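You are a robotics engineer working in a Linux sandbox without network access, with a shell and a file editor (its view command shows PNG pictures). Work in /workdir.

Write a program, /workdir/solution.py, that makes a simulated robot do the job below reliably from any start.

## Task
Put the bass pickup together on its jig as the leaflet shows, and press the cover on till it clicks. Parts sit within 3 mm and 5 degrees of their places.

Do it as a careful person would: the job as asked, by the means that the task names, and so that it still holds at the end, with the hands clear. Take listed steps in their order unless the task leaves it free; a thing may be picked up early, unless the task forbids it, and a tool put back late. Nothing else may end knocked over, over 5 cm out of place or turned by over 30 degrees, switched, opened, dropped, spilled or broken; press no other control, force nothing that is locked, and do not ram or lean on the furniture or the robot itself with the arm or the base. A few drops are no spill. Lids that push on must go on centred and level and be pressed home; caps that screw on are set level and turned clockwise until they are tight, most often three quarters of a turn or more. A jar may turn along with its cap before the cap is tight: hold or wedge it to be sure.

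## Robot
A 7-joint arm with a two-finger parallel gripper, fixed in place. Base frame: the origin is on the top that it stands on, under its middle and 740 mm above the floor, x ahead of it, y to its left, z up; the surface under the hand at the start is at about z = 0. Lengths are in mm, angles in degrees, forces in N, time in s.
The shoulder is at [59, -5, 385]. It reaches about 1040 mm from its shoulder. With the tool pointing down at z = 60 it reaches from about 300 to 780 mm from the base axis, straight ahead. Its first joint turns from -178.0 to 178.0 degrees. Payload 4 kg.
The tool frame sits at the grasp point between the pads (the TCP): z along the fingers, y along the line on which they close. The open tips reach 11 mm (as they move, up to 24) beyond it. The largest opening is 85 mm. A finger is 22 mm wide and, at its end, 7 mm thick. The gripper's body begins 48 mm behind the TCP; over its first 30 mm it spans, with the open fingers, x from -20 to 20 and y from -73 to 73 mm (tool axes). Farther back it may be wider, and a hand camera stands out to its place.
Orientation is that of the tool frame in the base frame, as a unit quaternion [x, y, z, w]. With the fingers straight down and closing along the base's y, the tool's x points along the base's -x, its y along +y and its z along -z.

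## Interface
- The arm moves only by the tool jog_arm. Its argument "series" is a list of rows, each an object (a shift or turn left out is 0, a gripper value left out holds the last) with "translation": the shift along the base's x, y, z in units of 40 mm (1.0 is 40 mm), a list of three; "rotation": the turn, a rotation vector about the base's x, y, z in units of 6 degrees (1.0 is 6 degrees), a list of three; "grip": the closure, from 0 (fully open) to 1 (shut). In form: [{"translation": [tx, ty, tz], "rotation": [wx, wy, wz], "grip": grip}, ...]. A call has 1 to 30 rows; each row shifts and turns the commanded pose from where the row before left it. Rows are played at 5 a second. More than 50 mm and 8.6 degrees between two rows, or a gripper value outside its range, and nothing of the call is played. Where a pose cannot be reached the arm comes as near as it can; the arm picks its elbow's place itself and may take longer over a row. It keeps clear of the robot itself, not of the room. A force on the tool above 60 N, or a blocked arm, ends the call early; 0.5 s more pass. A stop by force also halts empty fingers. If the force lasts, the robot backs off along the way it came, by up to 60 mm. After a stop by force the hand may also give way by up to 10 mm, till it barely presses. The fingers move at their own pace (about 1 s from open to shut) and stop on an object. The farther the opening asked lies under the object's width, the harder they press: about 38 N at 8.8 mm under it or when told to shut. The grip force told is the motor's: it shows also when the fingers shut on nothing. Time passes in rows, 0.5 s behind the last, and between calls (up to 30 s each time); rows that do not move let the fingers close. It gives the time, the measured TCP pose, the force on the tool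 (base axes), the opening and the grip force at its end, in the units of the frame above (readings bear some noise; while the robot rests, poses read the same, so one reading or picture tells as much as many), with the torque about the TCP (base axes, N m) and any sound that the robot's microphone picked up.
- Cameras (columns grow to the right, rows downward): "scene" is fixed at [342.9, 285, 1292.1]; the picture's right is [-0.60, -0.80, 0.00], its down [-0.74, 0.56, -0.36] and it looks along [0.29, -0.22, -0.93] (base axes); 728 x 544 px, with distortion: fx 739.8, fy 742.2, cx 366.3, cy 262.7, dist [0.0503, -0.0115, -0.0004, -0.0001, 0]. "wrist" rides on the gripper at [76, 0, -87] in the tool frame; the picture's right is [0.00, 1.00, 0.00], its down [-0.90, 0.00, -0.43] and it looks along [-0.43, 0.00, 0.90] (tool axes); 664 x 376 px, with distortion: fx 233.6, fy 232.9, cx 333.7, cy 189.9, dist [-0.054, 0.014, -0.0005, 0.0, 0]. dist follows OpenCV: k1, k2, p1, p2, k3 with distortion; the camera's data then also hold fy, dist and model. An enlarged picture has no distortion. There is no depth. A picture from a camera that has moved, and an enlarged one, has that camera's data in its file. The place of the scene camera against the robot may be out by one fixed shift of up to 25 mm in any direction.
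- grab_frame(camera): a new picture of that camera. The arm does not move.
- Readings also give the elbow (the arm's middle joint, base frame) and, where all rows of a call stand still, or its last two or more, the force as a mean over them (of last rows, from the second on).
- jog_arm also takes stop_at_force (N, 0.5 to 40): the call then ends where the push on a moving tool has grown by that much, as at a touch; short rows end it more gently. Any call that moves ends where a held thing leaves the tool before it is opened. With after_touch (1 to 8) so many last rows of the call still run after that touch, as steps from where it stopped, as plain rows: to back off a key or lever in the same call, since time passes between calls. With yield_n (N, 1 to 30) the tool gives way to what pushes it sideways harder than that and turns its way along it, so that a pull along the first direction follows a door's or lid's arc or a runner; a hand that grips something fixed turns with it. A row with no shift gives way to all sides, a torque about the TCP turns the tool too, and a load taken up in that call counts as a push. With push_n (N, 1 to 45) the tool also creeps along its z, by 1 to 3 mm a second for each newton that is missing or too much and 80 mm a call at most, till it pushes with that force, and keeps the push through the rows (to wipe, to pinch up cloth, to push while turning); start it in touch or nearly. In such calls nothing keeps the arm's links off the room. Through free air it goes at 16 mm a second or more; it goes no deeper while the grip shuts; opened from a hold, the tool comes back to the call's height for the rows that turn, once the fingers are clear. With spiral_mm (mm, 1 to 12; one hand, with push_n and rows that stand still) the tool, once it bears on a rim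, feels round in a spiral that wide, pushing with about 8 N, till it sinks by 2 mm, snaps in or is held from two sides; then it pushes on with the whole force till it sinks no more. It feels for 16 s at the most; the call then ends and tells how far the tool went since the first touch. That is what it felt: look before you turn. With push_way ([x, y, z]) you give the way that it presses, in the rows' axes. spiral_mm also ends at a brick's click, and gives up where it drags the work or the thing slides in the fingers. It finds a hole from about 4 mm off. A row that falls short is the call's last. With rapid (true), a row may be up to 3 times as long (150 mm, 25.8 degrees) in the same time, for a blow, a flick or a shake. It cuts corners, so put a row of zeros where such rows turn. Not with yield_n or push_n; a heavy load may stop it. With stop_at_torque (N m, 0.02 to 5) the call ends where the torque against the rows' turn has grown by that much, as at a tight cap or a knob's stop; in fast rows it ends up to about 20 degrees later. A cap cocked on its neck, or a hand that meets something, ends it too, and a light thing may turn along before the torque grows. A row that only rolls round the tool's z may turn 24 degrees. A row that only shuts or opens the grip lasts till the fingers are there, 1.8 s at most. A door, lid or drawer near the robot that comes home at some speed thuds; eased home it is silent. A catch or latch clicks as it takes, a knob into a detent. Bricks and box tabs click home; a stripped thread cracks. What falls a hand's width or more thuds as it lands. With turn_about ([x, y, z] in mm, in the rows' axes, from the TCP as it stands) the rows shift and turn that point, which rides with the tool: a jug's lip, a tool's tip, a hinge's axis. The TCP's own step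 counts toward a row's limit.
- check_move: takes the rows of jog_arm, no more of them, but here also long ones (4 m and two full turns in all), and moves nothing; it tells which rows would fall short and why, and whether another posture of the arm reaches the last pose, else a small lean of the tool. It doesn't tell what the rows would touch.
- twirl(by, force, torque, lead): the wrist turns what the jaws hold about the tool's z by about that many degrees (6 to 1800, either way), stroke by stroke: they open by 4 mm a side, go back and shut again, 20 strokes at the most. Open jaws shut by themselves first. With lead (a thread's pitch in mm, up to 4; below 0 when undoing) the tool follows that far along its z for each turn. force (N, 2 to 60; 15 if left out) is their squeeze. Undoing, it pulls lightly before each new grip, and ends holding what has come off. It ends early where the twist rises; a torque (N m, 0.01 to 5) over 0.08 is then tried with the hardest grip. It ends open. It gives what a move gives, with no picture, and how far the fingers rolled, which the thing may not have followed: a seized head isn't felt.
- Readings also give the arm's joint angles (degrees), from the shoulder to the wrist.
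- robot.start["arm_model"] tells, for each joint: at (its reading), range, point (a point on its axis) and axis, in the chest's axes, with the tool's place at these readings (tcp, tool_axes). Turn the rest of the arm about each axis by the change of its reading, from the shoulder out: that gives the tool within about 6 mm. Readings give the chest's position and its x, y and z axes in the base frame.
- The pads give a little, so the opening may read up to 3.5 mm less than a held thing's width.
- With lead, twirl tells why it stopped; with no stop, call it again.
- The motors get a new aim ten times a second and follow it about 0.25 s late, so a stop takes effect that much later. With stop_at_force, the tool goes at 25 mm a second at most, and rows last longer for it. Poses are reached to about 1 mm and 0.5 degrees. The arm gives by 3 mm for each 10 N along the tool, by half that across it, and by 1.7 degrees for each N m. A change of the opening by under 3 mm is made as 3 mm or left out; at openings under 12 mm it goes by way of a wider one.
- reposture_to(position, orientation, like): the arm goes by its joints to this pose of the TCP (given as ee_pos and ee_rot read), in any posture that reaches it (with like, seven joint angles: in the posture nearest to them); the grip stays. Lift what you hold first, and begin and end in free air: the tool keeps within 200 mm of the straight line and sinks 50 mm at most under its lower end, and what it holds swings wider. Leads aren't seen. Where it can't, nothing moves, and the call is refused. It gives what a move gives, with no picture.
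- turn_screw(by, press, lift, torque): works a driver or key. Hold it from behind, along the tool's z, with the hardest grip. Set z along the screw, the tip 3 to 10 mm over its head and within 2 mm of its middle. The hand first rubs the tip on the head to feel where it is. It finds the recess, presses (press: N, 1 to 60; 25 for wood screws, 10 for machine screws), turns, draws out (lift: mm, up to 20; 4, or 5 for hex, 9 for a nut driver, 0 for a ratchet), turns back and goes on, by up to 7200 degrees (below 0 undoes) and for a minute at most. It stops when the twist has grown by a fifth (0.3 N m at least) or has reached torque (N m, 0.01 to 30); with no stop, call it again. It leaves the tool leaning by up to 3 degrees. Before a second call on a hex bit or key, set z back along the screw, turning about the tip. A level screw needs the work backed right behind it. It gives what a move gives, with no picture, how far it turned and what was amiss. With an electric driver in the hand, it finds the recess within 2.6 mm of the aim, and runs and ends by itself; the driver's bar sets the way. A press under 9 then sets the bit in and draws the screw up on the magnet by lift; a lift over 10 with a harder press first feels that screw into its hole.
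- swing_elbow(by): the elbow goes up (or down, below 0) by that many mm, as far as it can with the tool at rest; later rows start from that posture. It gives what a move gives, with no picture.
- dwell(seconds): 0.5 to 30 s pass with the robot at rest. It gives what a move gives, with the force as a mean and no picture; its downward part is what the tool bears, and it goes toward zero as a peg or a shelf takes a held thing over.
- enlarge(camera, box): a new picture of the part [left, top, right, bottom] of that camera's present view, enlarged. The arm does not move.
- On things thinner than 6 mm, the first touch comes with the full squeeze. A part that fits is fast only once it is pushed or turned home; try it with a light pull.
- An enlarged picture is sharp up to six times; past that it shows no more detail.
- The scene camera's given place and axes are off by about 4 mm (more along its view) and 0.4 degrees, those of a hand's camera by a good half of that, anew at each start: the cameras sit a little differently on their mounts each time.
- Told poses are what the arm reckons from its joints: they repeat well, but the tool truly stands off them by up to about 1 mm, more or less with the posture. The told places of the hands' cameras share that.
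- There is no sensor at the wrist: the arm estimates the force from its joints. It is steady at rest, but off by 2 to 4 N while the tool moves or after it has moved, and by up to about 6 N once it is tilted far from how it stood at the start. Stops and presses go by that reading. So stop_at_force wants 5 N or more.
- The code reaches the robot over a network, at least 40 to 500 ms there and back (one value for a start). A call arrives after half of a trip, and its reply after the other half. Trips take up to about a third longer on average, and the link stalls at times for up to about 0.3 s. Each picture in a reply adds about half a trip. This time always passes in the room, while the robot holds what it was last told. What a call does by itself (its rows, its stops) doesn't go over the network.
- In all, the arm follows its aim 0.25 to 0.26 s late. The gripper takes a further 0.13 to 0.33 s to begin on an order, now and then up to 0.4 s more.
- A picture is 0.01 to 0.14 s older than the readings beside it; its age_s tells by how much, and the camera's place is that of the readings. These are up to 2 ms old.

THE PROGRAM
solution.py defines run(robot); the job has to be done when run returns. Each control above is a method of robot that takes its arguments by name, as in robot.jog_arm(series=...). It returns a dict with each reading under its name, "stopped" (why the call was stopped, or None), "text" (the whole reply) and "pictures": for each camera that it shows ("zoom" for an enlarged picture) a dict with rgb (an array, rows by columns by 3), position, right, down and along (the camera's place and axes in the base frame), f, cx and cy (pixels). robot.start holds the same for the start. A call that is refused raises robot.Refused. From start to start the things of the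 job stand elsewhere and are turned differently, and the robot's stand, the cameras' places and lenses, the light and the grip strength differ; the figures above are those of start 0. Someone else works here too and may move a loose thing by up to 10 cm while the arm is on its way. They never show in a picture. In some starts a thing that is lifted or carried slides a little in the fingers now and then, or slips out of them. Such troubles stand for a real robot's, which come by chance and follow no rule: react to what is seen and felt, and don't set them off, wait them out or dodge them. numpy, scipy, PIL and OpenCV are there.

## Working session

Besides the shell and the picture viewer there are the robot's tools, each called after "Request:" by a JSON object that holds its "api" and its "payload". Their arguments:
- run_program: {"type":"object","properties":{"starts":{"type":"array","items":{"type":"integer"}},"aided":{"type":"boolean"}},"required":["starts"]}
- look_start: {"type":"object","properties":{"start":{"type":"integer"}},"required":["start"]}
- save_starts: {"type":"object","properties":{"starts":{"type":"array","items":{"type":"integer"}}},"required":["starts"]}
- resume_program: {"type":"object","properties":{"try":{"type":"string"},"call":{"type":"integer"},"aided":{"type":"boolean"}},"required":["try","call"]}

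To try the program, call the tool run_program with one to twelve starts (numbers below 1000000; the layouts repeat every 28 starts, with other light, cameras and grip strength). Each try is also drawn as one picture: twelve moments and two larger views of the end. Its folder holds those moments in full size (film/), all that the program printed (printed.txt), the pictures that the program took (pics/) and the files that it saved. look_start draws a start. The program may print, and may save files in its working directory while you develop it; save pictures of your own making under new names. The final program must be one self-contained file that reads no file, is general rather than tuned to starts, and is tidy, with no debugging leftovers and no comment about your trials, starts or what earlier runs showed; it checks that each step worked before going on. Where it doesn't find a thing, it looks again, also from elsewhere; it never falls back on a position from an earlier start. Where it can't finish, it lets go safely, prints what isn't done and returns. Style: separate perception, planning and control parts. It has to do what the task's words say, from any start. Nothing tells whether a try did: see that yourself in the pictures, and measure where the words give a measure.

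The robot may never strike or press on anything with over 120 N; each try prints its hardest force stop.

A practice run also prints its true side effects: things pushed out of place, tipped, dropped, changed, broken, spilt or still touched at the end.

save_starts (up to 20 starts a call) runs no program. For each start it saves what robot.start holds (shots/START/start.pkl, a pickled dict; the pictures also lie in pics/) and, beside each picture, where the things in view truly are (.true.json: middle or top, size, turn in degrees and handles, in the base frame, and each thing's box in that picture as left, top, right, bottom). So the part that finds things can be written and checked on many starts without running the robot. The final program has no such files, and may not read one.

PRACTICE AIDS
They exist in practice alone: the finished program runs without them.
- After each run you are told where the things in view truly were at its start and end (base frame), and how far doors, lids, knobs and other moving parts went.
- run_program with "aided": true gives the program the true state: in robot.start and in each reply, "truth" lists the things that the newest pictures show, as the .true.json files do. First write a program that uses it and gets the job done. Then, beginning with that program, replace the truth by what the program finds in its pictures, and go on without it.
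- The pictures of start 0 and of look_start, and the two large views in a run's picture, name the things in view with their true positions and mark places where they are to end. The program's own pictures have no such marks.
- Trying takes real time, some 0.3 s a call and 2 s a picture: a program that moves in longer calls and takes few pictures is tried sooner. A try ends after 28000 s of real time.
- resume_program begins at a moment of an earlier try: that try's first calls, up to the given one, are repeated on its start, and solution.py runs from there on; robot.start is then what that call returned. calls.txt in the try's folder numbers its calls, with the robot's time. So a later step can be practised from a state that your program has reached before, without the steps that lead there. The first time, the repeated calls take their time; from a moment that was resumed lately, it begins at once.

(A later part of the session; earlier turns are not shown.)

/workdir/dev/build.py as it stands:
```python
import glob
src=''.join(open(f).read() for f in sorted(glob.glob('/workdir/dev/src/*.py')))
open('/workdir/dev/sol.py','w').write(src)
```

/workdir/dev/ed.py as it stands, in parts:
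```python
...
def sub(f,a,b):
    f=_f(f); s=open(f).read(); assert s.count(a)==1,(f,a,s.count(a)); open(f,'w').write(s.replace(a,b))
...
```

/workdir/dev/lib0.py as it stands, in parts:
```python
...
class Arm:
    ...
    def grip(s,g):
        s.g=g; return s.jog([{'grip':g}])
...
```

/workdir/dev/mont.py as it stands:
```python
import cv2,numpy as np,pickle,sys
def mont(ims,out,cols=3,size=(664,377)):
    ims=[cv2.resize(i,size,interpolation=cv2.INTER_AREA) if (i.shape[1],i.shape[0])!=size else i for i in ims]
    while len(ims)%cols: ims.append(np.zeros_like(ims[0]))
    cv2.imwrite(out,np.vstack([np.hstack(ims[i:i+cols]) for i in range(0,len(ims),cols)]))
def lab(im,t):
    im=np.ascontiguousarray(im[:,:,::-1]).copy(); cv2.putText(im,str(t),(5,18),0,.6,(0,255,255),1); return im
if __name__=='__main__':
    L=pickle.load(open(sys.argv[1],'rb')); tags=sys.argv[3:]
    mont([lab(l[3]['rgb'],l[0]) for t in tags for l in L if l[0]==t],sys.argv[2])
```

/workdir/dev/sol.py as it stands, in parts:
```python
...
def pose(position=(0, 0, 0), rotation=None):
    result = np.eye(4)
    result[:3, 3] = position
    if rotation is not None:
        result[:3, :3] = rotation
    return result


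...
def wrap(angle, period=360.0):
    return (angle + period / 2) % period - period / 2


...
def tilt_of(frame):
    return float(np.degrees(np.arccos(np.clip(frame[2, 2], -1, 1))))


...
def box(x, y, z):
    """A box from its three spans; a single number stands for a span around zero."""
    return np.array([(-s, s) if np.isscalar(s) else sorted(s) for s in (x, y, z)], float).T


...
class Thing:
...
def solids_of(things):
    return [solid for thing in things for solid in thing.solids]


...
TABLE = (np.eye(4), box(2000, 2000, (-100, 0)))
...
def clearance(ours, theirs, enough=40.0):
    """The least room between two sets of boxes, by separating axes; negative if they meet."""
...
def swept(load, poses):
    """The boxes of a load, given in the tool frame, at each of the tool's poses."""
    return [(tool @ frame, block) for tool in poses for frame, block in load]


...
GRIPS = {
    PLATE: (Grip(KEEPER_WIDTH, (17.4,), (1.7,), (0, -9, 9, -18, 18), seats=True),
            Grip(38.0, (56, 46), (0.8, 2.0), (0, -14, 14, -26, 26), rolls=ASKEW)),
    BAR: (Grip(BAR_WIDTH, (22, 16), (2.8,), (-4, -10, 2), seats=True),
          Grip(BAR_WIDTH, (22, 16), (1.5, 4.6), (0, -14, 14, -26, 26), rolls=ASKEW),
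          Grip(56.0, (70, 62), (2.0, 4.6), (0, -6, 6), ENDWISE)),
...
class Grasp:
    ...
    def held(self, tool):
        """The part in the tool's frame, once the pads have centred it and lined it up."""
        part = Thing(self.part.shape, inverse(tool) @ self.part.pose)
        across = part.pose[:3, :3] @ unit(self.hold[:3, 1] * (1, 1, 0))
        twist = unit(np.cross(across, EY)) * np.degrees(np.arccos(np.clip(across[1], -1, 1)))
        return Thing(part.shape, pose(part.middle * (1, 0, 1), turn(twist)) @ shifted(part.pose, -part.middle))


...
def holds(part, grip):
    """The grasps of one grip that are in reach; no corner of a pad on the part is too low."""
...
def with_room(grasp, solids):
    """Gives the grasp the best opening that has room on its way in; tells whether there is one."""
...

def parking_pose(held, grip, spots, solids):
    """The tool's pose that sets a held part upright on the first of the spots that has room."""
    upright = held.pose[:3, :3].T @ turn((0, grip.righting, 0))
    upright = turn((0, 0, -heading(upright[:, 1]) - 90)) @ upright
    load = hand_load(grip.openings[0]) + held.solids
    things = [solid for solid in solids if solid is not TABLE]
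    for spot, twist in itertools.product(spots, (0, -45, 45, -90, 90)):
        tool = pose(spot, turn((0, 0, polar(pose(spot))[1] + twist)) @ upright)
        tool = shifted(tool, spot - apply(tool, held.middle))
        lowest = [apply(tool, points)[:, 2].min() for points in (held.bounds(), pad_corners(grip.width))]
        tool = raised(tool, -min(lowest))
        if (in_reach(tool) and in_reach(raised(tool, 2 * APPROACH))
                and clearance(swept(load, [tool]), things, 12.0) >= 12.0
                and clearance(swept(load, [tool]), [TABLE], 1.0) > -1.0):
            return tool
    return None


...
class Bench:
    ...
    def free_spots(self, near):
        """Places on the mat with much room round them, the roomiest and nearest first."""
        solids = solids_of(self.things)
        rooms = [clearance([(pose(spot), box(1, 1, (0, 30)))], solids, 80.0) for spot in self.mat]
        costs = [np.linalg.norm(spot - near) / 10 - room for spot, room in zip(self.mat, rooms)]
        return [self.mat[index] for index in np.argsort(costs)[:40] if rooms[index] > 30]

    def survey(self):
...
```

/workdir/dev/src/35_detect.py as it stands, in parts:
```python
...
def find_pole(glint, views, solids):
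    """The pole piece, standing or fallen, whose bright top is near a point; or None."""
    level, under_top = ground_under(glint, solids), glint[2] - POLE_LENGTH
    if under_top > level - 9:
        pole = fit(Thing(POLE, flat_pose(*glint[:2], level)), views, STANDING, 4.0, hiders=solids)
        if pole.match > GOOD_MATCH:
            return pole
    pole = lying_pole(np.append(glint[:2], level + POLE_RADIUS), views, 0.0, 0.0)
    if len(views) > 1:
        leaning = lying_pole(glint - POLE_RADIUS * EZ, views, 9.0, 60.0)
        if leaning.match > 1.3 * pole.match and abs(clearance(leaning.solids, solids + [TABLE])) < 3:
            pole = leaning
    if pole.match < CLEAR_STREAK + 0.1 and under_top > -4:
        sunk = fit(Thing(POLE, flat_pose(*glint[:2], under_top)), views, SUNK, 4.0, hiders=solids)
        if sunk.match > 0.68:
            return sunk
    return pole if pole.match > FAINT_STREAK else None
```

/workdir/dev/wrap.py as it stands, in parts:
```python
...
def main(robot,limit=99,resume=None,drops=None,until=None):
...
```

```bash
cd /workdir; cut -c1-200 runs/031_start2/log.txt | grep -v "feel\|shut" | head -70; cat dev/rp.py | head -60; cat dev/ed.py
```

```text
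  1    0 ===== pole piece 1
  2    0 choose pole piece grip 0 end 30 cost 0.0 open 26 polar [416. -30.  38.   0.  -0.  -0.]
  8  352 look_again pole piece [ 419.6 -208.4    0.4] y0 t0.0 m0.89 | e[-1.4 -0.4  0.4] y27 t0 [0.0, 26.0] mv 0.9
 21  373 PRINT pole piece 1: DROPPED
 38  401 search [ 564. -170.   60.] -> pole piece [ 507.8 -192.2   -0. ] y-0 t0.0 m0.73 | e[-1.2 -0.2 -0. ] y-54 t0 [0.0, 26.0]; pole piece [ 540.4 -178.7    0. ] y-0 t0.0 m0.95 | e[-1.6 -0.7  0. ] y-
 39  401 choose pole piece grip 0 end 0 cost 0.0 open 26 polar [333.   5.  38.  -5.   0.  -0.]
 45  417 look_again pole piece [392.1  27.5   0.5] y-0 t0.0 m0.88 | e[-0.9 -0.5  0.5] y28 t0 [0.0, 26.0] mv 0.7
 57  437 look_at_hold m0.82 d[0. 0. 0.] r[ 0. -0. -0.] | exy [-1.4  0.9] foot 55.4 vs [55.0, 81.0] t0
 61  444 lower -0.2 at [0.01 0.01 7.68] r[0.  0.1 0.2]
 72  461 inspect m0.75 [0.23 0.06 0.37] r[-0.  0.  0.]
 72  461 check True pla[20, 37] bar[22, 30] bar[22, 30] pie[22, 48] coi[30, 44]
 72  461 ===== pole piece 2
 73  461 choose pole piece grip 0 end 30 cost 0.0 open 26 polar [487. -23.  38.  -7.   0.  -0.]
 79  474 look_again pole piece [ 507.4 -192.2   -0.4] y0 t0.0 m0.88 | e[-1.6 -0.2 -0.4] y-54 t0 [0.0, 26.0] mv 0.6
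 95  499 PRINT pole piece 2: DROPPED
106  516 inspect m0.42 [-0.03  0.02 -3.13] r[-0. -0. -0.]
106  516 check False pla[20, 37] bar[22, 30] bar[22, 30] pie[22, 48] coi[30, 44]
116  530 search [ 620. -150.   77.] -> pole piece [ 540.4 -178.7    0. ] y-0 t0.0 m0.95 | e[-1.6 -0.7  0. ] y-5 t0 [0.0, 26.0]; fallen pole piece [ 588.4 -177.    20. ] y84 t0.0 m1.00 | e[-0.6 -0.   0
117  530 choose pole piece grip 0 end 0 cost 0.0 open 26 polar [513. -20.  38.  20.  -0.  -0.]
123  546 look_again pole piece [ 540.8 -178.     0.3] y-0 t0.0 m0.88 | e[-1.2 -0.   0.3] y-5 t0 [0.0, 26.0] mv 0.8
135  564 look_at_hold m0.83 d[0.1 0.  0. ] r[ 0. -0. -0.] | exy [-0.5  0.3] foot 53.6 vs [54.0, 80.0] t0
142  575 lower -0.2 at [ 0.33 -0.1   7.79] r[ 0.  -0.2 -0.3]
153  592 inspect m0.74 [-0.14  0.14  0.24] r[-0. -0.  0.]
153  592 check True pla[20, 37] bar[22, 30] bar[22, 30] pie[22, 48] pie[22, 48] coi[30, 44]
153  592 ===== pole piece 3
154  592 choose pole piece grip 0 end 0 cost 0.5 open 26 polar [499.   7.  38.  -7.   0.  -0.]
160  605 look_again pole piece [554.9  65.    0.3] y0 t0.0 m0.91 | e[-1.1 -1.   0.3] y69 t0 [0.0, 26.0] mv 0.6
173  627 PRINT pole piece 3: DROPPED
184  644 inspect m0.49 [ 0.19  0.42 -3.17] r[-0.  0. -0.]
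184  644 check False pla[20, 37] bar[22, 30] bar[22, 30] pie[22, 48] pie[22, 48] coi[30, 44]
194  657 search [ 645. -106.   64.] -> fallen pole piece [ 588.4 -177.    20. ] y84 t0.0 m1.00 | e[-0.6 -0.   0. ] y-84 t91 [19.0, 29.0]; fallen pole piece [629.5 -73.4   0. ] y-62 t0.0 m0.75 | e[-1.5
195  657 choose fallen pole piece grip 1 end None cost 3.0 open 24 polar [557. -19.  45. -78.   0.   0.]
201  676 look_again fallen pole piece [ 588.1 -178.8   20.1] y85 t0.0 m1.04 | e[-0.9 -1.8  0.1] y-83 t91 [19.0, 29.0] mv 1.8
219  708 park [570.   3.  24.  -1.  -0.   0.]
234  728 search [630.  26.   4.] -> fallen pole piece [629.5 -73.4   0. ] y-62 t0.0 m0.75 | e[-1.5 -1.4  0. ] y-89 t90 [-1.0, 9.0]; fallen pole piece [629.   25.6   0. ] y2 t0.0 m0.72 | e[ 0.  -0.4  0
235  728 choose fallen pole piece grip 0 end None cost 5.3 open 24 polar [567.  -6.  26. 124.   0. -30.]
242  748 look_again fallen pole piece [627.3 -66.3   1.5] y-61 t11.4 m0.56 | e[-3.3  5.1  1.4] y-88 t90 [-1.0, 9.0] mv 7.6
243  748 choose fallen pole piece grip 0 end None cost 3.7 open 24 polar [567.  -6.  29. 125.  -0. -19.]
249  759 look_again fallen pole piece [629.4 -69.3   0. ] y-63 t0.0 m0.49 | e[-1.6  2.7  0. ] y90 t90 [-1.0, 9.0] mv 3.9
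250  759 choose fallen pole piece grip 0 end None cost 5.2 open 24 polar [567.  -6.  26. 123.   0. -30.]
256  770 look_again fallen pole piece [627.5 -66.5   1.2] y-60 t11.0 m0.57 | e[-3.1  4.8  1.1] y-87 t90 [-1.0, 9.0] mv 3.5
257  770 choose fallen pole piece grip 0 end None cost 3.9 open 24 polar [567.  -6.  29. 126.   0. -19.]
263  780 look_again fallen pole piece [628.7 -69.9   0. ] y-59 t0.0 m0.48 | e[-2.3  2.1  0. ] y-86 t90 [-1.0, 9.0] mv 3.8
285  824 park [421.  -2.  28. -94.   1.  60.]
303  854 search [479. -40.  17.] -> pole piece [478.1 -39.7  -0. ] y0 t0.0 m0.78 | e[-1.9 -0.7 -0. ] y-74 t0 [0.0, 26.0]
304  854 choose pole piece grip 0 end 0 cost 0.0 open 26 polar [420.  -5.  38.   5.   0.  -0.]
310  869 look_again pole piece [478.7 -39.9   0.7] y-0 t0.0 m0.88 | e[-1.2 -0.9  0.7] y-74 t0 [0.0, 26.0] mv 1.0
322  887 look_at_hold m0.92 d[-0.1  0.   0. ] r[ 0. -0. -0.] | exy [-0.9  0.6] foot 53.8 vs [54.0, 80.0] t1
329  898 lower -0.3 at [ 0.7  -0.36  7.21] r[ 0.1 -0.1  0. ]
343  919 inspect m0.73 [ 0.04 -0.02  0.09] r[ 0.  0. -0.]
343  919 check True pla[20, 37] bar[22, 30] pie[22, 48] pie[22, 48] pie[22, 48] coi[30, 44]
343  919 ===== pole piece 4
345  922 choose fallen pole piece grip 1 end None cost 2.3 open 24 polar [570.   3.  25.  -0.   0.   0.]
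352  935 look_again fallen pole piece [629.5  26.2   0. ] y3 t0.0 m0.70 | e[0.5 0.2 0. ] y-89 t90 [-1.0, 9.0] mv 0.8
369  960 park [570.   3.  24.   0.  -0.   0.]
386  986 search [630.  25.   4.] -> fallen pole piece [628.9  24.6   0. ] y2 t0.0 m0.73 | e[-0.1 -0.4  0. ] y89 t90 [-1.0, 9.0]
387  986 choose fallen pole piece grip 1 end None cost 2.3 open 24 polar [569.   2.  25.  -1.   0.   0.]
394 1002 look_again fallen pole piece [629.8  25.4   0. ] y5 t0.0 m0.69 | e[0.8 0.4 0. ] y-88 t90 [-1.0, 9.0] mv 1.1
408 1024 park [569.   3.  24.   0.  -0.   0.]
425 1048 search [629.  26.   4.] -> fallen pole piece [628.2  25.7   0. ] y2 t0.0 m0.73 | e[ 0.2 -1.3  0. ] y89 t90 [-1.0, 9.0]
427 1053 choose fallen pole piece grip 1 end None cost 2.3 open 24 polar [569.   3.  25.  -1.   0.   0.]
433 1064 look_again fallen pole piece [628.8  26.7   0. ] y4 t0.0 m0.69 | e[ 0.8 -0.3  0. ] y-89 t90 [-1.0, 9.0] mv 1.2
447 1086 park [570.   3.  24.  -0.   0.  -0.]
464 1110 search [630.  26.   4.] -> fallen pole piece [628.3  25.8   0. ] y2 t0.0 m0.72 | e[ 0.3 -0.2  0. ] y89 t90 [-1.0, 9.0]
465 1110 choose fallen pole piece grip 1 end None cost 2.3 open 24 polar [569.   3.  25.  -0.   0.   0.]
472 1126 look_again fallen pole piece [629.1  26.3   0. ] y3 t0.0 m0.69 | e[1.1 0.3 0. ] y-90 t90 [-1.0, 9.0] mv 1.0
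486 1149 park [570.   2.  24.  -0.  -0.   0.]
503 1173 search [629.  25.   4.] -> fallen pole piece [628.3  24.6   0. ] y2 t0.0 m0.73 | e[ 0.3 -0.4  0. ] y90 t90 [-1.0, 9.0]
505 1178 choose fallen pole piece grip 1 end None cost 2.3 open 24 polar [569.   2.  25.  -1.   0.   0.]
511 1189 look_again fallen pole piece [628.7  25.2   0. ] y3 t0.0 m0.68 | e[0.7 0.2 0. ] y-89 t90 [-1.0, 9.0] mv 0.7
import sys,pickle,glob,time; sys.path.insert(0,'/workdir/dev')
import build
from wrap import *
from mont import mont,lab
def load(run):
    d=glob.glob(f'/workdir/runs/{run}*')[0]
    st,calls=pickle.load(open(d+'/rec.pkl','rb'))
    class A: pass
    a=A(); r=A(); r.start=st; r.grab_frame=lambda camera: st if 'pictures' in st and 'wrist' in st['pictures'] else calls[0][2]; a.tool=pose(st['ee_pos'],Rotation.from_quat(st['ee_rot']).as_matrix()); a.gap=85.2
    eyes=Eyes(r,a); meta={}
    if os.path.exists(d+'/mount.npy'): eyes.mount=np.load(d+'/mount.npy')
    for i,(n,k,r) in enumerate(calls,1):
        if not isinstance(r,dict): continue
        if n in('grab_frame','enlarge'): meta[i]=(a.tool,a.gap)
        elif 'ee_pos' in r: a.tool=pose(r['ee_pos'],Rotation.from_quat(r['ee_rot']).as_matrix()); a.gap=r['finger_gap']
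    class Lazy:
        def __contains__(s,i): return i in meta
        def __iter__(s): return iter(meta)
        def __getitem__(s,i):
            n,k,r=calls[i-1]; a.tool,a.gap=meta[i]; v=eyes._view(list(r['pictures'].values())[0]); v.gap=a.gap; v.kind=n; v.truth=r.get('truth'); v.eyes=eyes; return v
    V=Lazy()
    T=list({(t['name'],tuple(t['centre'])):t for c in calls if isinstance(c[2],dict) for t in c[2].get('truth',[])}.values())
    return V,T,calls
def draw(v,things,hiders=(),text='',scale=1):
    im=cv2.resize(np.clip(v.rgb,0,255).astype(np.uint8),None,fx=scale,fy=scale,interpolation=cv2.INTER_CUBIC)
    for t in things:
        e=find_edges(v,[t],0.7,list(hiders)+solids_of(o for o in things if o is not t))
        if not e: continue
        good=e.found&(np.abs(e.misfit())<0.22+0.55*e.grain)
        for p,g in zip((v.pixels(v.local(e.points))+.5)*scale-.5,good): cv2.circle(im,(int(p[0]*16),int(p[1]*16)),14,(0,255,0) if g else (255,0,255),-1,cv2.LINE_AA,4)
    return lab(im,text)
import os
D='/workdir/dev/src/'
def _f(f): return D+[x for x in os.listdir(D) if x.startswith(str(f))][0]
def sub(f,a,b):
    f=_f(f); s=open(f).read(); assert s.count(a)==1,(f,a,s.count(a)); open(f,'w').write(s.replace(a,b))
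def between(f,a,b,new):
    f=_f(f); s=open(f).read(); i=s.index(a); j=s.index(b,i) if b else len(s); open(f,'w').write(s[:i]+new+s[j:])
```

```bash
cd /workdir; cp -r dev/src dev/src_v4; cat > /tmp/e.py <<'EOF'
import sys; sys.path.insert(0,'/workdir/dev')
from ed import sub, between
sub(50,'''def parking_pose(held, grip, spots, solids):
    """The tool's pose that sets a held part upright on the first of the spots that has room."""
''','''def can_take_up(part, solids):
    """Whether the part's first grip is in reach and has room."""
    return any(with_room(grasp, solids) for grasp in holds(part, GRIPS[part.shape][0]))


def parking_pose(held, grip, spots, solids):
    """The tool's pose that sets a held part upright on the first of the spots that suits."""
''')
sub(50,'''                and clearance(swept(load, [tool]), [TABLE], 1.0) > -1.0):
''','''                and clearance(swept(load, [tool]), [TABLE], 1.0) > -1.0
                and (grip.righting or can_take_up(Thing(held.shape, tool @ held.pose), solids))):
''')
sub(70,'''        """Places on the mat with much room round them, the roomiest and nearest first."""
        solids = solids_of(self.things)
        rooms = [clearance([(pose(spot), box(1, 1, (0, 30)))], solids, 80.0) for spot in self.mat]
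        costs = [np.linalg.norm(spot - near) / 10 - room for spot, room in zip(self.mat, rooms)]
        return [self.mat[index] for index in np.argsort(costs)[:40] if rooms[index] > 30]
''','''        """Other places on the mat with much room round them, the roomiest and nearest first."""
        solids = solids_of(self.things)
        spots = [spot for spot in self.mat if np.hypot(*(spot - near)[:2]) > 30]
        rooms = [clearance([(pose(spot), box(1, 1, (0, 30)))], solids, 80.0) for spot in spots]
        costs = [np.linalg.norm(spot - near) / 10 - room for spot, room in zip(spots, rooms)]
        return [spots[index] for index in np.argsort(costs)[:40] if rooms[index] > 30]
''')
sub(35,'''        if leaning.match > 1.3 * pole.match and abs(clearance(leaning.solids, solids + [TABLE])) < 3:
''','''        if (leaning.match > 1.4 * pole.match and tilt_of(leaning.pose) > 15
                and abs(clearance(leaning.solids, solids + [TABLE])) < 3):
''')
EOF
python3 /tmp/e.py; python3 dev/build.py; cat > solution.py <<'EOF'
import sys; sys.path.insert(0,'/workdir/dev')
import wrap
def run(robot): wrap.main(robot, limit=9)
EOF
```

```text
(no output)
```

Request:
{"api": "run_program", "payload": {"starts": [1,0,6], "aided": true}}

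```text
start 1: the program ran to its end; ended at 635 s after 405 calls; force stops 0; side effects: none; picture: runs/032_start1/film.png
truly, at the start (base frame, mm): pickup base plate middle [688.0, -176.0, 18.0], turned 99.0 degrees; ferrite bar middle [670.0, -53.0, 18.0], turned -149.0 degrees; ferrite bar middle [649.0, -19.0, 18.0], turned -149.0 degrees; pole piece middle [314.0, -49.0, 13.0], turned -49.0 degrees; pole piece middle [364.0, -188.0, 13.0], turned 168.0 degrees; pole piece middle [415.0, -13.0, 13.0], turned -135.0 degrees; pole piece middle [501.0, -53.0, 13.0], turned 91.0 degrees; wound coil middle [447.0, 59.0, 7.0], turned 0.0 degrees; pickup cover middle [243.0, -189.0, 12.0], turned -104.0 degrees; drilled block middle [315.0, 25.0, 7.0], turned 180.0 degrees; parts rest middle [678.0, -66.0, 8.0], turned -149.0 degrees
truly, at the end (base frame, mm): pickup base plate middle [495.0, -140.0, 29.0], turned 180.0 degrees; pole piece middle [505.0, -140.0, 35.0], turned -34.0 degrees; pole piece middle [467.0, -140.0, 35.0], turned -167.0 degrees; pole piece middle [486.0, -140.0, 35.0], turned -134.0 degrees; pole piece middle [524.0, -140.0, 35.0], turned 95.0 degrees; wound coil middle [496.0, -140.0, 37.0], turned 0.0 degrees; pickup cover middle [495.0, -140.0, 34.0], turned 0.0 degrees; parts rest middle [678.0, -66.0, 8.0], turned -149.0 degrees; leaflet middle [522.0, -398.0, 133.0], turned -175.0 degrees; drilled block middle [315.0, 25.0, 7.0], turned 180.0 degrees

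start 0: the program ran to its end; ended at 811 s after 476 calls; force stops 0; side effects: none; picture: runs/032_start0/film.png
truly, at the start (base frame, mm): pickup base plate middle [704.0, 116.0, 12.0], turned 52.0 degrees; ferrite bar middle [808.0, 67.0, 18.0], turned 179.0 degrees; ferrite bar middle [808.0, 107.0, 18.0], turned 179.0 degrees; pole piece middle [439.0, -30.0, 13.0], turned 9.0 degrees; pole piece middle [615.0, 53.0, 13.0], turned -152.0 degrees; pole piece middle [541.0, -165.0, 13.0], turned 51.0 degrees; pole piece middle [680.0, -141.0, 13.0], turned 152.0 degrees; wound coil middle [569.0, 40.0, 7.0], turned 77.0 degrees; pickup cover middle [385.0, -136.0, 12.0], turned 32.0 degrees; leaflet middle [670.0, -332.0, 133.0], turned -174.0 degrees
truly, at the end (base frame, mm): pickup base plate middle [646.0, -90.0, 29.0], turned 0.0 degrees; pole piece middle [674.0, -90.0, 35.0], turned 10.0 degrees; pole piece middle [636.0, -90.0, 35.0], turned -144.0 degrees; pole piece middle [617.0, -90.0, 35.0], turned 58.0 degrees; pole piece middle [655.0, -90.0, 35.0], turned -123.0 degrees; wound coil middle [645.0, -90.0, 37.0], turned 0.0 degrees; pickup cover middle [646.0, -90.0, 34.0], turned 0.0 degrees; leaflet middle [670.0, -332.0, 133.0], turned -174.0 degrees; parts rest middle [808.0, 52.0, 8.0], turned 179.0 degrees; drilled block middle [465.0, 75.0, 7.0], turned 180.0 degrees

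start 6: the program ran to its end; ended at 2306 s after 1344 calls; force stops 0; side effects: none; picture: runs/032_start6/film.png
truly, at the start (base frame, mm): pickup base plate middle [727.0, 35.0, 13.0], turned -27.0 degrees; ferrite bar middle [840.0, 31.0, 18.0], turned 179.0 degrees; ferrite bar middle [840.0, 71.0, 18.0], turned 179.0 degrees; pole piece middle [440.0, 133.0, 13.0], turned 135.0 degrees; pole piece middle [328.0, -73.0, 13.0], turned 177.0 degrees; pole piece middle [516.0, -10.0, 13.0], turned -22.0 degrees; pole piece middle [608.0, 132.0, 13.0], turned 100.0 degrees; wound coil middle [635.0, 27.0, 7.0], turned -110.0 degrees; pickup cover middle [425.0, -66.0, 12.0], turned -63.0 degrees; drilled block middle [465.0, 75.0, 7.0], turned 180.0 degrees; parts rest middle [839.0, 16.0, 8.0], turned 179.0 degrees; leaflet middle [699.0, -302.0, 133.0], turned -170.0 degrees
truly, at the end (base frame, mm): pickup base plate middle [645.0, -90.0, 29.0], turned 0.0 degrees; ferrite bar middle [646.0, -78.0, 26.0], turned 180.0 degrees; pole piece middle [655.0, -90.0, 35.0], turned 124.0 degrees; pole piece middle [617.0, -90.0, 35.0], turned -172.0 degrees; pole piece middle [516.0, -10.0, 13.0], turned -22.0 degrees; pole piece middle [636.0, -90.0, 35.0], turned 76.0 degrees; wound coil middle [646.0, -90.0, 37.0], turned 180.0 degrees; pickup cover middle [425.0, -66.0, 12.0], turned -63.0 degrees; bridge middle [13.0, -310.0, 7.0], turned -160.0 degrees; stop tailpiece middle [95.0, -315.0, 8.0], turned 176.0 degrees; cream pickup middle [25.0, -170.0, 13.0], turned 175.0 degrees; black pickup middle [105.0, -175.0, 13.0], turned -178.0 degrees
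pole piece 4: no pole piece stays where it is seen
pole piece 4: no pole piece stays where it is seen
pole piece 4: no pole piece stays where it is seen
pole piece 4: no pole piece stays where it is seen
pole piece 4: no pole piece stays where it is seen
pole piece 4: no pole piece stays where it is seen
pole piece 4: the fingers did not close well on the fallen pole piece
pole piece 4: no pole piece stays where it is seen
pole piece 4: no pole piece stays where it is seen
pole piece 4: no pole piece stays where it is seen
```

```bash
cd /workdir; for s in 1 0; do echo == $s; grep -E "=====|PRINT|survey|search|EVENT|GONE|check" runs/032_start$s/log.txt | cut -c1-220; done
```

```text
== 1
 28   97 survey mat 188 jig(495,-138,0 t0 m0.87) leaf(482,-304,0 t63 m0.74) part(676,-64,0 t0 m0.88) dril(314,25,0 t0 m0.61) base(687,-174,9 t8 m0.89) coil(447,60,0 t0 m0.81) cove(243,-189,0 t0 m0.83) ferr(668,-52,14 t0 
 34  107 ===== base plate on the jig
 72  161 check True pla[20, 37]
 72  161 ===== ferrite bar 1
116  220 check True pla[20, 37] bar[22, 30]
116  220 ===== ferrite bar 2
160  279 check True pla[20, 37] bar[22, 30] bar[22, 30]
160  279 ===== coil on its posts
194  327 check True pla[20, 37] bar[22, 30] bar[22, 30] coi[30, 44]
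194  327 ===== pole piece 1
234  381 check True pla[20, 37] bar[22, 30] bar[22, 30] pie[22, 48] coi[30, 44]
234  381 ===== pole piece 2
271  433 check True pla[20, 37] bar[22, 30] bar[22, 30] pie[22, 48] pie[22, 48] coi[30, 44]
271  433 ===== pole piece 3
311  491 check True pla[20, 37] bar[22, 30] bar[22, 30] pie[22, 48] pie[22, 48] pie[22, 48] coi[30, 44]
311  491 ===== pole piece 4
351  542 check True pla[20, 37] bar[22, 30] bar[22, 30] pie[22, 48] pie[22, 48] pie[22, 48] pie[22, 48] coi[30, 44]
351  542 ===== cover pressed on
357  555 look_again GONE cover [ 243.2 -189.5    0.5] y76 t0.0 m0.83 | e[  4.2 -81.5   0.8] y-1 t0 [0.0, 24.0]
366  570 search [ 243. -190.   13.] -> cover [ 238.8 -108.1    0.3] y78 t0.0 m0.94 | e[-0.2 -0.1  0.5] y1 t0 [0.0, 24.0]
390  613 EVENT jog_arm None | [501.5, -140.1, 55.3] heard: snap
401  628 check True pla[20, 37] bar[22, 30] bar[22, 30] pie[22, 48] pie[22, 48] pie[22, 48] pie[22, 48] coi[30, 44] cov[22, 47]
== 0
 28   95 survey mat 264 jig(644,-88,0 t0 m0.97) leaf(658,-235,0 t62 m0.87) part(806,54,0 t0 m0.77) dril(463,75,0 t0 m0.90) base(705,115,4 t10 m0.86) coil(568,40,0 t0 m0.72) cove(383,-135,0 t0 m0.96) ferr(806,109,12 t5 m0
 34  105 ===== base plate on the jig
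 71  158 check True pla[20, 37]
 71  158 ===== ferrite bar 1
107  210 check True pla[20, 37] bar[22, 30]
107  210 ===== ferrite bar 2
152  275 check True pla[20, 37] bar[22, 30] bar[22, 30]
152  275 ===== coil on its posts
186  327 check True pla[20, 37] bar[22, 30] bar[22, 30] coi[30, 44]
186  327 ===== pole piece 1
220  376 check True pla[20, 37] bar[22, 30] bar[22, 30] pie[22, 48] coi[30, 44]
220  376 ===== pole piece 2
254  425 check True pla[20, 37] bar[22, 30] bar[22, 30] pie[22, 48] pie[22, 48] coi[30, 44]
254  425 ===== pole piece 3
296  490 check True pla[20, 37] bar[22, 30] bar[22, 30] pie[22, 48] pie[22, 48] pie[22, 48] coi[30, 44]
296  490 ===== pole piece 4
304  510 look_again GONE fallen pole piece [ 103.3 -272.5    0. ] y-84 t0.0 m0.46 | e[-335.7 -242.5   -9. ] y87 t0 [0.0, 26.0]
314  522 search [ 103. -272.    4.] -> fallen pole piece [  21.8 -331.1    0. ] y-83 t0.0 m0.59 | e[-417.2 -301.1   -9. ] y88 t0 [0.0, 26.0]
321  536 look_again GONE fallen pole piece [  21.8 -331.1    0. ] y-83 t0.0 m0.59 | e[-417.2 -301.1   -9. ] y88 t0 [0.0, 26.0]
331  548 search [  22. -331.    4.] -> fallen pole piece [  16.3 -277.5    0. ] y-75 t0.0 m0.58 | e[-422.7 -247.5   -9. ] y-84 t0 [0.0, 26.0]
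338  563 look_again GONE fallen pole piece [  16.3 -277.5    0. ] y-75 t0.0 m0.58 | e[-422.7 -247.5   -9. ] y-84 t0 [0.0, 26.0]
348  576 search [  16. -278.    4.] -> fallen pole piece [  89.7 -352.4    0. ] y96 t0.0 m0.68 | e[-349.3 -322.4   -9. ] y87 t0 [0.0, 26.0]
355  590 look_again GONE fallen pole piece [  89.7 -352.4    0. ] y96 t0.0 m0.68 | e[-349.3 -322.4   -9. ] y87 t0 [0.0, 26.0]
397  690 survey mat 268 jig(643,-89,0 t0 m0.98) base(644,-90,20 t0 m0.00) ferr(644,-102,22 t0 m0.00) ferr(644,-78,22 t0 m0.00) coil(644,-90,30 t0 m0.00) pole(616,-89,22 t0 m0.00) pole(635,-90,22 t0 m0.00) pole(654,-90,22
397  690 search [  90. -352.    4.] -> 
431  739 check True pla[20, 37] bar[22, 30] bar[22, 30] pie[22, 48] pie[22, 48] pie[22, 48] pie[22, 48] coi[30, 44]
431  739 ===== cover pressed on
461  789 EVENT jog_arm None | [645.7, -90.0, 51.3] heard: snap
472  804 check True pla[20, 37] bar[22, 30] bar[22, 30] pie[22, 48] pie[22, 48] pie[22, 48] pie[22, 48] coi[30, 44] cov[22, 47]
```

```bash
cd /workdir; grep -vE " feel | shut | wipe " runs/032_start6/log.txt | cut -c1-260 | head -100
```

```text
  5   12 calibrate match 1.00 [ 0.09 -2.63 -4.31] r[ 0.3 -0.2 -0. ]
 27   89 survey mat 246 jig(646,-89,0 t0 m0.96) leaf(665,-210,1 t62 m0.73) part(840,17,0 t0 m0.70) dril(466,76,0 t0 m0.84) base(729,35,5 t7 m0.88) coil(636,27,0 t0 m0.78) cove(426,-65,0 t0 m0.96) ferr(841,71,13 t0 m1.00) ferr(840,31,14 t0 m0.93) fall(91,-277,0
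 33  102 ===== base plate on the jig
 34  102 choose base plate grip 0 end -180 cost 0.0 open 17 polar [667.   3.  32. -30.   6.   4.]
 40  113 look_again base plate [728.2  35.3   5.1] y153 t4.0 m0.86 | e[ 1.   0.3 -4.9] y0 t4 [0.0, 27.0] mv 1.2
 52  130 look_at_hold m0.89 d[-0.3  0.  -0. ] r[ 0.  0. -0.] | exy [ 0.4 -0.4] foot 37.3 vs [36.0, 55.0] t2
 56  135 lower 0.6 at [ 0.14 -0.29  0.62] r[0.  0.2 0.3]
 67  150 inspect m0.94 [0.38 0.12 0.07] r[ 0.  -0.   0.3]
 67  150 check True pla[20, 37]
 67  150 ===== ferrite bar 1
 68  150 choose ferrite bar grip 0 end 0 cost 2.6 open 22 polar [773.   2.  42.  -3.  -0.  10.]
 72  159 look_again ferrite bar [839.7  30.9  14.2] y-1 t0.0 m0.93 | e[-0.3 -0.1  0.2] y0 t0 [14.0, 22.0] mv 1.1
 87  179 look_at_hold m0.87 d[-0.1  0.   0. ] r[-0.  0.  0.] | exy [-0.2  0.2] foot 36.1 vs [36.0, 44.0] t0
 94  188 lower 1.8 at [-1.23 -1.34  2.88] r[ 0.   0.1 -0.3]
 96  190 lower 0.4 at [-0.83  0.45  1.48] r[-0.2  0.1 -0.2]
109  209 inspect m0.78 [ 0.43 -0.68 -0.04] r[ 0.  -0.  -0.1]
109  209 check True pla[20, 37] bar[22, 30]
109  209 ===== ferrite bar 2
110  209 choose ferrite bar grip 0 end 0 cost 3.0 open 22 polar [780.   5.  42.  -6.   0.  15.]
116  221 look_again ferrite bar [840.2  70.7  14. ] y-1 t0.0 m0.87 | e[ 0.2 -0.3 -0. ] y0 t0 [14.0, 22.0] mv 1.2
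128  238 look_at_hold m0.94 d[-0.4  0.  -0. ] r[-0.  0.  0.] | exy [-0.7 -0.1] foot 35.8 vs [36.0, 44.0] t0
132  243 lower 2.4 at [-0.61  1.32  2.9 ] r[ 0.3 -0.   0.2]
134  246 lower -0.0 at [-0.37 -1.08  0.49] r[ 0.4  0.1 -0.1]
147  265 inspect m0.96 [ 0.48 -0.49 -0.06] r[-0. -0. -0.]
147  265 check True pla[20, 37] bar[22, 30] bar[22, 30]
147  265 ===== coil on its posts
148  265 choose coil grip 0 end 0 cost 1.1 open 52 polar [577.   3.  25.  67.  -0.  -0.]
154  278 look_again coil [634.8  27.5   0.7] y70 t0.0 m0.90 | e[-0.2  0.5  0.5] y-0 t0 [0.0, 14.0] mv 1.4
166  296 look_at_hold m0.68 d[-0.4  0.   0. ] r[0. 0. 0.] | exy [0.3 0.2] foot 46.3 vs [46.0, 60.0] t0
170  302 lower 0.6 at [ 0.39 -0.12  0.63] r[ 0.1 -0.1 -0.3]
181  317 inspect m0.90 [-0.12  0.19  0.18] r[-0.  -0.  -0.6]
181  317 check True pla[20, 37] bar[22, 30] bar[22, 30] coi[30, 44]
181  317 ===== pole piece 1
182  317 choose pole piece grip 0 end 15 cost 0.0 open 26 polar [278. -15.  39.   0.   0.  -0.]
188  334 look_again pole piece [328.5 -73.5   0.5] y-0 t0.0 m0.91 | e[ 0.5 -0.5  0.5] y3 t0 [0.0, 26.0] mv 0.7
203  355 look_at_hold m0.93 d[-0.2  0.  -0. ] r[ 0. -0. -0.] | exy [0.6 0.5] foot 53.1 vs [52.0, 78.0] t0
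210  364 lower -0.2 at [ 0.06 -0.4   7.89] r[ 0.   0.  -0.4]
221  380 inspect m0.77 [-0.03 -0.17  0.84] r[ 0. -0. -0.]
221  380 check True pla[20, 37] bar[22, 30] bar[22, 30] pie[22, 48] coi[30, 44]
221  380 ===== pole piece 2
222  380 choose pole piece grip 0 end -15 cost 0.0 open 26 polar [564.  14.  39.   1.   0.   0.]
228  392 look_again pole piece [607.9 131.8   0.3] y0 t0.0 m0.86 | e[-0.1 -0.2  0.3] y80 t0 [0.0, 26.0] mv 0.4
240  410 look_at_hold m0.90 d[-0.2  0.  -0. ] r[-0. -0. -0.] | exy [0.2 0.4] foot 52.6 vs [52.0, 78.0] t1
247  419 lower -0.2 at [ 0.43 -0.24  7.71] r[-0.1 -0.2 -0.3]
258  434 inspect m0.72 [-0.06  0.16  0.57] r[-0. -0.  0.]
258  434 check True pla[20, 37] bar[22, 30] bar[22, 30] pie[22, 48] pie[22, 48] coi[30, 44]
258  434 ===== pole piece 3
259  434 choose pole piece grip 0 end -15 cost 0.0 open 26 polar [403.  19.  38.  -4.   0.  -0.]
265  448 look_again pole piece [440.1 132.5   0.5] y0 t0.0 m0.80 | e[ 0.1 -0.5  0.5] y45 t0 [0.0, 26.0] mv 0.6
278  467 look_at_hold m0.91 d[-0.4  0.  -0. ] r[ 0.  0. -0.] | exy [-0.3  0.2] foot 52.1 vs [52.0, 78.0] t1
285  477 lower -0.2 at [ 0.08 -0.2   6.8 ] r[-0.2 -0.2 -0.2]
296  492 inspect m0.76 [-0.11  0.07  0.36] r[ 0. -0. -0.]
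296  492 check True pla[20, 37] bar[22, 30] bar[22, 30] pie[22, 48] pie[22, 48] pie[22, 48] coi[30, 44]
296  492 ===== pole piece 4
297  492 choose fallen pole piece grip 0 end None cost 2.7 open 24 polar [291. -84.  26. -17.   0. -30.]
304  512 look_again GONE fallen pole piece [  91.3 -277.4    0. ] y78 t0.0 m0.54 | e[-424.7 -267.4   -9. ] y-80 t0 [0.0, 26.0]
314  525 search [  91. -277.    4.] -> fallen pole piece [  22.  -331.5    0. ] y-83 t0.0 m0.62 | e[-494.  -321.5   -9. ] y-61 t0 [0.0, 26.0]
315  525 choose fallen pole piece grip 0 end None cost 2.7 open 24 polar [346. -96.  26.  13.  -0. -30.]
321  539 look_again GONE fallen pole piece [  22.  -331.5    0. ] y-83 t0.0 m0.62 | e[-494.  -321.5   -9. ] y-61 t0 [0.0, 26.0]
331  551 search [  22. -332.    4.] -> fallen pole piece [  17.1 -286.3    0. ] y-84 t0.0 m0.69 | e[-498.9 -276.3   -9. ] y-62 t0 [0.0, 26.0]
332  551 choose fallen pole piece grip 0 end None cost 2.7 open 24 polar [301. -98.  26.  14.  -0. -30.]
338  566 look_again fallen pole piece [  15.5 -292.3    3.7] y-100 t15.1 m0.59 | e[-500.6 -283.4   -5.5] y-78 t0 [0.0, 26.0] mv 7.2
339  566 choose fallen pole piece grip 0 end None cost 2.2 open 24 polar [313. -99.  26.  -2.  -0. -42.]
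345  577 look_again fallen pole piece [  14.6 -303.2    4.5] y-94 t21.4 m0.36 | e[-501.5 -294.6   -4.8] y-72 t0 [0.0, 26.0] mv 10.9
346  577 choose fallen pole piece grip 1 end None cost 0.8 open 24 polar [307. -99.  31.   4.  -0. -21.]
352  589 look_again GONE fallen pole piece [  14.6 -303.2    4.5] y-94 t21.4 m0.69 | e[-501.5 -294.6   -4.8] y-72 t0 [0.0, 26.0]
362  601 search [  15. -305.    8.] -> fallen pole piece [  16.2 -279.2    0. ] y-75 t0.0 m0.74 | e[-499.8 -269.2   -9. ] y-53 t0 [0.0, 26.0]
363  601 choose fallen pole piece grip 0 end None cost 2.7 open 24 polar [294. -98.  26.  23.   0. -30.]
369  616 look_again GONE fallen pole piece [  16.2 -279.2    0. ] y-75 t0.0 m0.74 | e[-499.8 -269.2   -9. ] y-53 t0 [0.0, 26.0]
379  629 search [  16. -279.    4.] -> fallen pole piece [  94.2 -345.8    0. ] y49 t0.0 m0.54 | e[-421.8 -335.8   -9. ] y71 t0 [0.0, 26.0]
379  629 PRINT pole piece 4: no pole piece stays where it is seen
394  673 survey mat 265 jig(645,-90,0 t0 m0.99) base(645,-90,20 t0 m0.00) ferr(646,-102,22 t0 m0.00) ferr(646,-78,22 t0 m0.00) coil(646,-90,30 t0 m0.00) pole(617,-90,22 t0 m0.00) pole(636,-90,22 t0 m0.00) pole(655,-90,22 t0 m0.00) leaf(665,-210,1 t62 m0.73) pa
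395  673 choose fallen pole piece grip 0 end None cost 2.7 open 24 polar [290. -81.  26.   2.  -0. -30.]
401  685 look_again GONE fallen pole piece [ 102.5 -274.1    0. ] y-80 t0.0 m0.50 | e[-413.5 -264.1   -9. ] y-58 t0 [0.0, 26.0]
411  698 search [ 102. -274.    4.] -> fallen pole piece [  16.9 -280.7    0. ] y62 t0.0 m0.59 | e[-499.1 -270.7   -9. ] y84 t0 [0.0, 26.0]
412  698 choose fallen pole piece grip 0 end None cost 2.7 open 24 polar [ 296. -100.   26.  -19.   -0.  -30.]
418  713 look_again fallen pole piece [  18.  -278.5    0. ] y103 t0.0 m0.36 | e[-498.  -268.5   -9. ] y-55 t0 [0.0, 26.0] mv 2.5
419  713 choose fallen pole piece grip 0 end None cost 2.7 open 24 polar [293. -98.  26.  21.   0. -30.]
425  726 look_again GONE fallen pole piece [  18.  -278.5    0. ] y103 t0.0 m0.59 | e[-498.  -268.5   -9. ] y-55 t0 [0.0, 26.0]
435  739 search [  18. -279.    4.] -> fallen pole piece [  93.9 -345.5    0. ] y50 t0.0 m0.53 | e[-422.1 -335.5   -9. ] y72 t0 [0.0, 26.0]
436  739 choose fallen pole piece grip 0 end None cost 2.8 open 24 polar [356. -86.  26. -45.  -0. -30.]
442  753 look_again GONE fallen pole piece [  93.9 -345.5    0. ] y50 t0.0 m0.53 | e[-422.1 -335.5   -9. ] y72 t0 [0.0, 26.0]
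452  766 search [  94. -345.    4.] -> fallen pole piece [  21.6 -332.4    0. ] y95 t0.0 m0.63 | e[-494.4 -322.4   -9. ] y-63 t0 [0.0, 26.0]
453  766 choose fallen pole piece grip 0 end None cost 2.7 open 24 polar [347. -96.  26.  11.  -0. -30.]
459  779 look_again GONE fallen pole piece [  21.6 -332.4    0. ] y95 t0.0 m0.63 | e[-494.4 -322.4   -9. ] y-63 t0 [0.0, 26.0]
470  792 search [  22. -332.    4.] -> fallen pole piece [  16.9 -286.5    0. ] y96 t0.0 m0.68 | e[-499.1 -276.5   -9. ] y-62 t0 [0.0, 26.0]
471  792 choose fallen pole piece grip 0 end None cost 2.7 open 24 polar [302. -98.  26.  14.   0. -30.]
477  806 look_again GONE fallen pole piece [  16.9 -286.5    0. ] y96 t0.0 m0.68 | e[-499.1 -276.5   -9. ] y-62 t0 [0.0, 26.0]
489  819 search [  17. -286.    4.] -> fallen pole piece [  98.9 -281.3    0. ] y-57 t0.0 m0.63 | e[-417.1 -271.3   -9. ] y-35 t0 [0.0, 26.0]
489  819 PRINT pole piece 4: no pole piece stays where it is seen
505  863 survey mat 264 jig(645,-90,0 t0 m0.99) base(645,-90,20 t0 m0.00) ferr(646,-102,22 t0 m0.00) ferr(646,-78,22 t0 m0.00) coil(646,-90,30 t0 m0.00) pole(617,-90,22 t0 m0.00) pole(636,-90,22 t0 m0.00) pole(655,-90,22 t0 m0.00) leaf(665,-210,1 t62 m0.73) pa
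506  863 choose fallen pole piece grip 0 end None cost 2.7 open 24 polar [293. -81.  26.  -4.  -0. -30.]
512  876 look_again GONE fallen pole piece [ 103.  -277.5    0. ] y-85 t0.0 m0.60 | e[-413.  -267.5   -9. ] y-63 t0 [0.0, 26.0]
522  888 search [ 103. -277.    4.] -> fallen pole piece [  16.9 -280.7    0. ] y61 t0.0 m0.61 | e[-499.1 -270.7   -9. ] y83 t0 [0.0, 26.0]
523  888 choose fallen pole piece grip 0 end None cost 2.7 open 24 polar [ 295. -100.   26.  -20.   -0.  -30.]
529  903 look_again fallen pole piece [  17.9 -278.1    0. ] y103 t0.0 m0.44 | e[-498.1 -268.1   -9. ] y-55 t0 [0.0, 26.0] mv 2.8
530  903 choose fallen pole piece grip 0 end None cost 2.7 open 24 polar [293. -98.  26.  21.   0. -30.]
536  916 look_again fallen pole piece [  16.3 -290.5    6.7] y92 t17.7 m0.42 | e[-499.7 -279.3   -2.5] y-66 t0 [0.0, 26.0] mv 14.2
537  916 choose fallen pole piece grip 0 end None cost 0.3 open 24 polar [298. -98.  35.  11.   0. -12.]
543  928 look_again fallen pole piece [  16.4 -285.2    0. ] y74 t0.0 m0.40 | e[-499.6 -275.2   -9. ] y-84 t0 [0.0, 26.0] mv 8.5
```

```bash
cd /workdir; cat dev/t6.py; python3 dev/t6.py 032_start6 1-34; grep -n "did not close" -B8 runs/032_start6/log.txt | cut -c1-220
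```

```text
import sys; sys.path.insert(0,'/workdir/dev')
from rp import *
V,T,calls=load(sys.argv[1])
if len(sys.argv)==3 and '-' in sys.argv[2]:
    lo,hi=map(int,sys.argv[2].split('-')); print([(i,V[i].kind[0]) for i in V if lo<=i<=hi])
else:
    ims=[lab(np.clip(V[int(i)].rgb,0,255).astype(np.uint8),i) for i in sys.argv[2:]]
    mont(ims,'/workdir/v/a.png',cols=min(3,len(ims)) if len(ims)!=4 else 2)
[(1, 'g'), (5, 'e'), (7, 'g'), (9, 'g'), (11, 'g'), (13, 'g'), (15, 'g'), (17, 'g'), (19, 'e'), (22, 'e'), (24, 'e'), (27, 'e'), (29, 'e'), (31, 'e'), (33, 'e')]
185-935 1637 choose fallen pole piece grip 0 end None cost 2.7 open 24 polar [353. -95.  26.  22.  -0. -30.]
186-941 1650 look_again fallen pole piece [  24.6 -335.3    2.6] y-75 t18.0 m0.43 | e[-491.  -326.4   -6.6] y-53 t0 [0.0, 26.0] mv 5.4
187-942 1650 choose fallen pole piece grip 1 end None cost 1.3 open 24 polar [330. -96.  32.  21.   0. -18.]
188-948 1660 look_again fallen pole piece [  24.6 -337.8    0. ] y-69 t0.0 m0.33 | e[-491.4 -327.8   -9. ] y-47 t0 [0.0, 26.0] mv 3.6
189-949 1660 choose fallen pole piece grip 0 end None cost 2.7 open 24 polar [351. -95.  26.  26.   0. -30.]
190-955 1671 look_again fallen pole piece [  24.2 -340.3    0. ] y-69 t0.0 m0.32 | e[-491.8 -330.3   -9. ] y-47 t0 [0.0, 26.0] mv 2.6
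191-961 1680 feel 2.1 off [-0.   0.4] F [-0.9, -1.1, 5.7]
192-963 1682 shut gap 13.9 force 37.6
193:965 1685 PRINT pole piece 4: the fingers did not close well on the fallen pole piece
```

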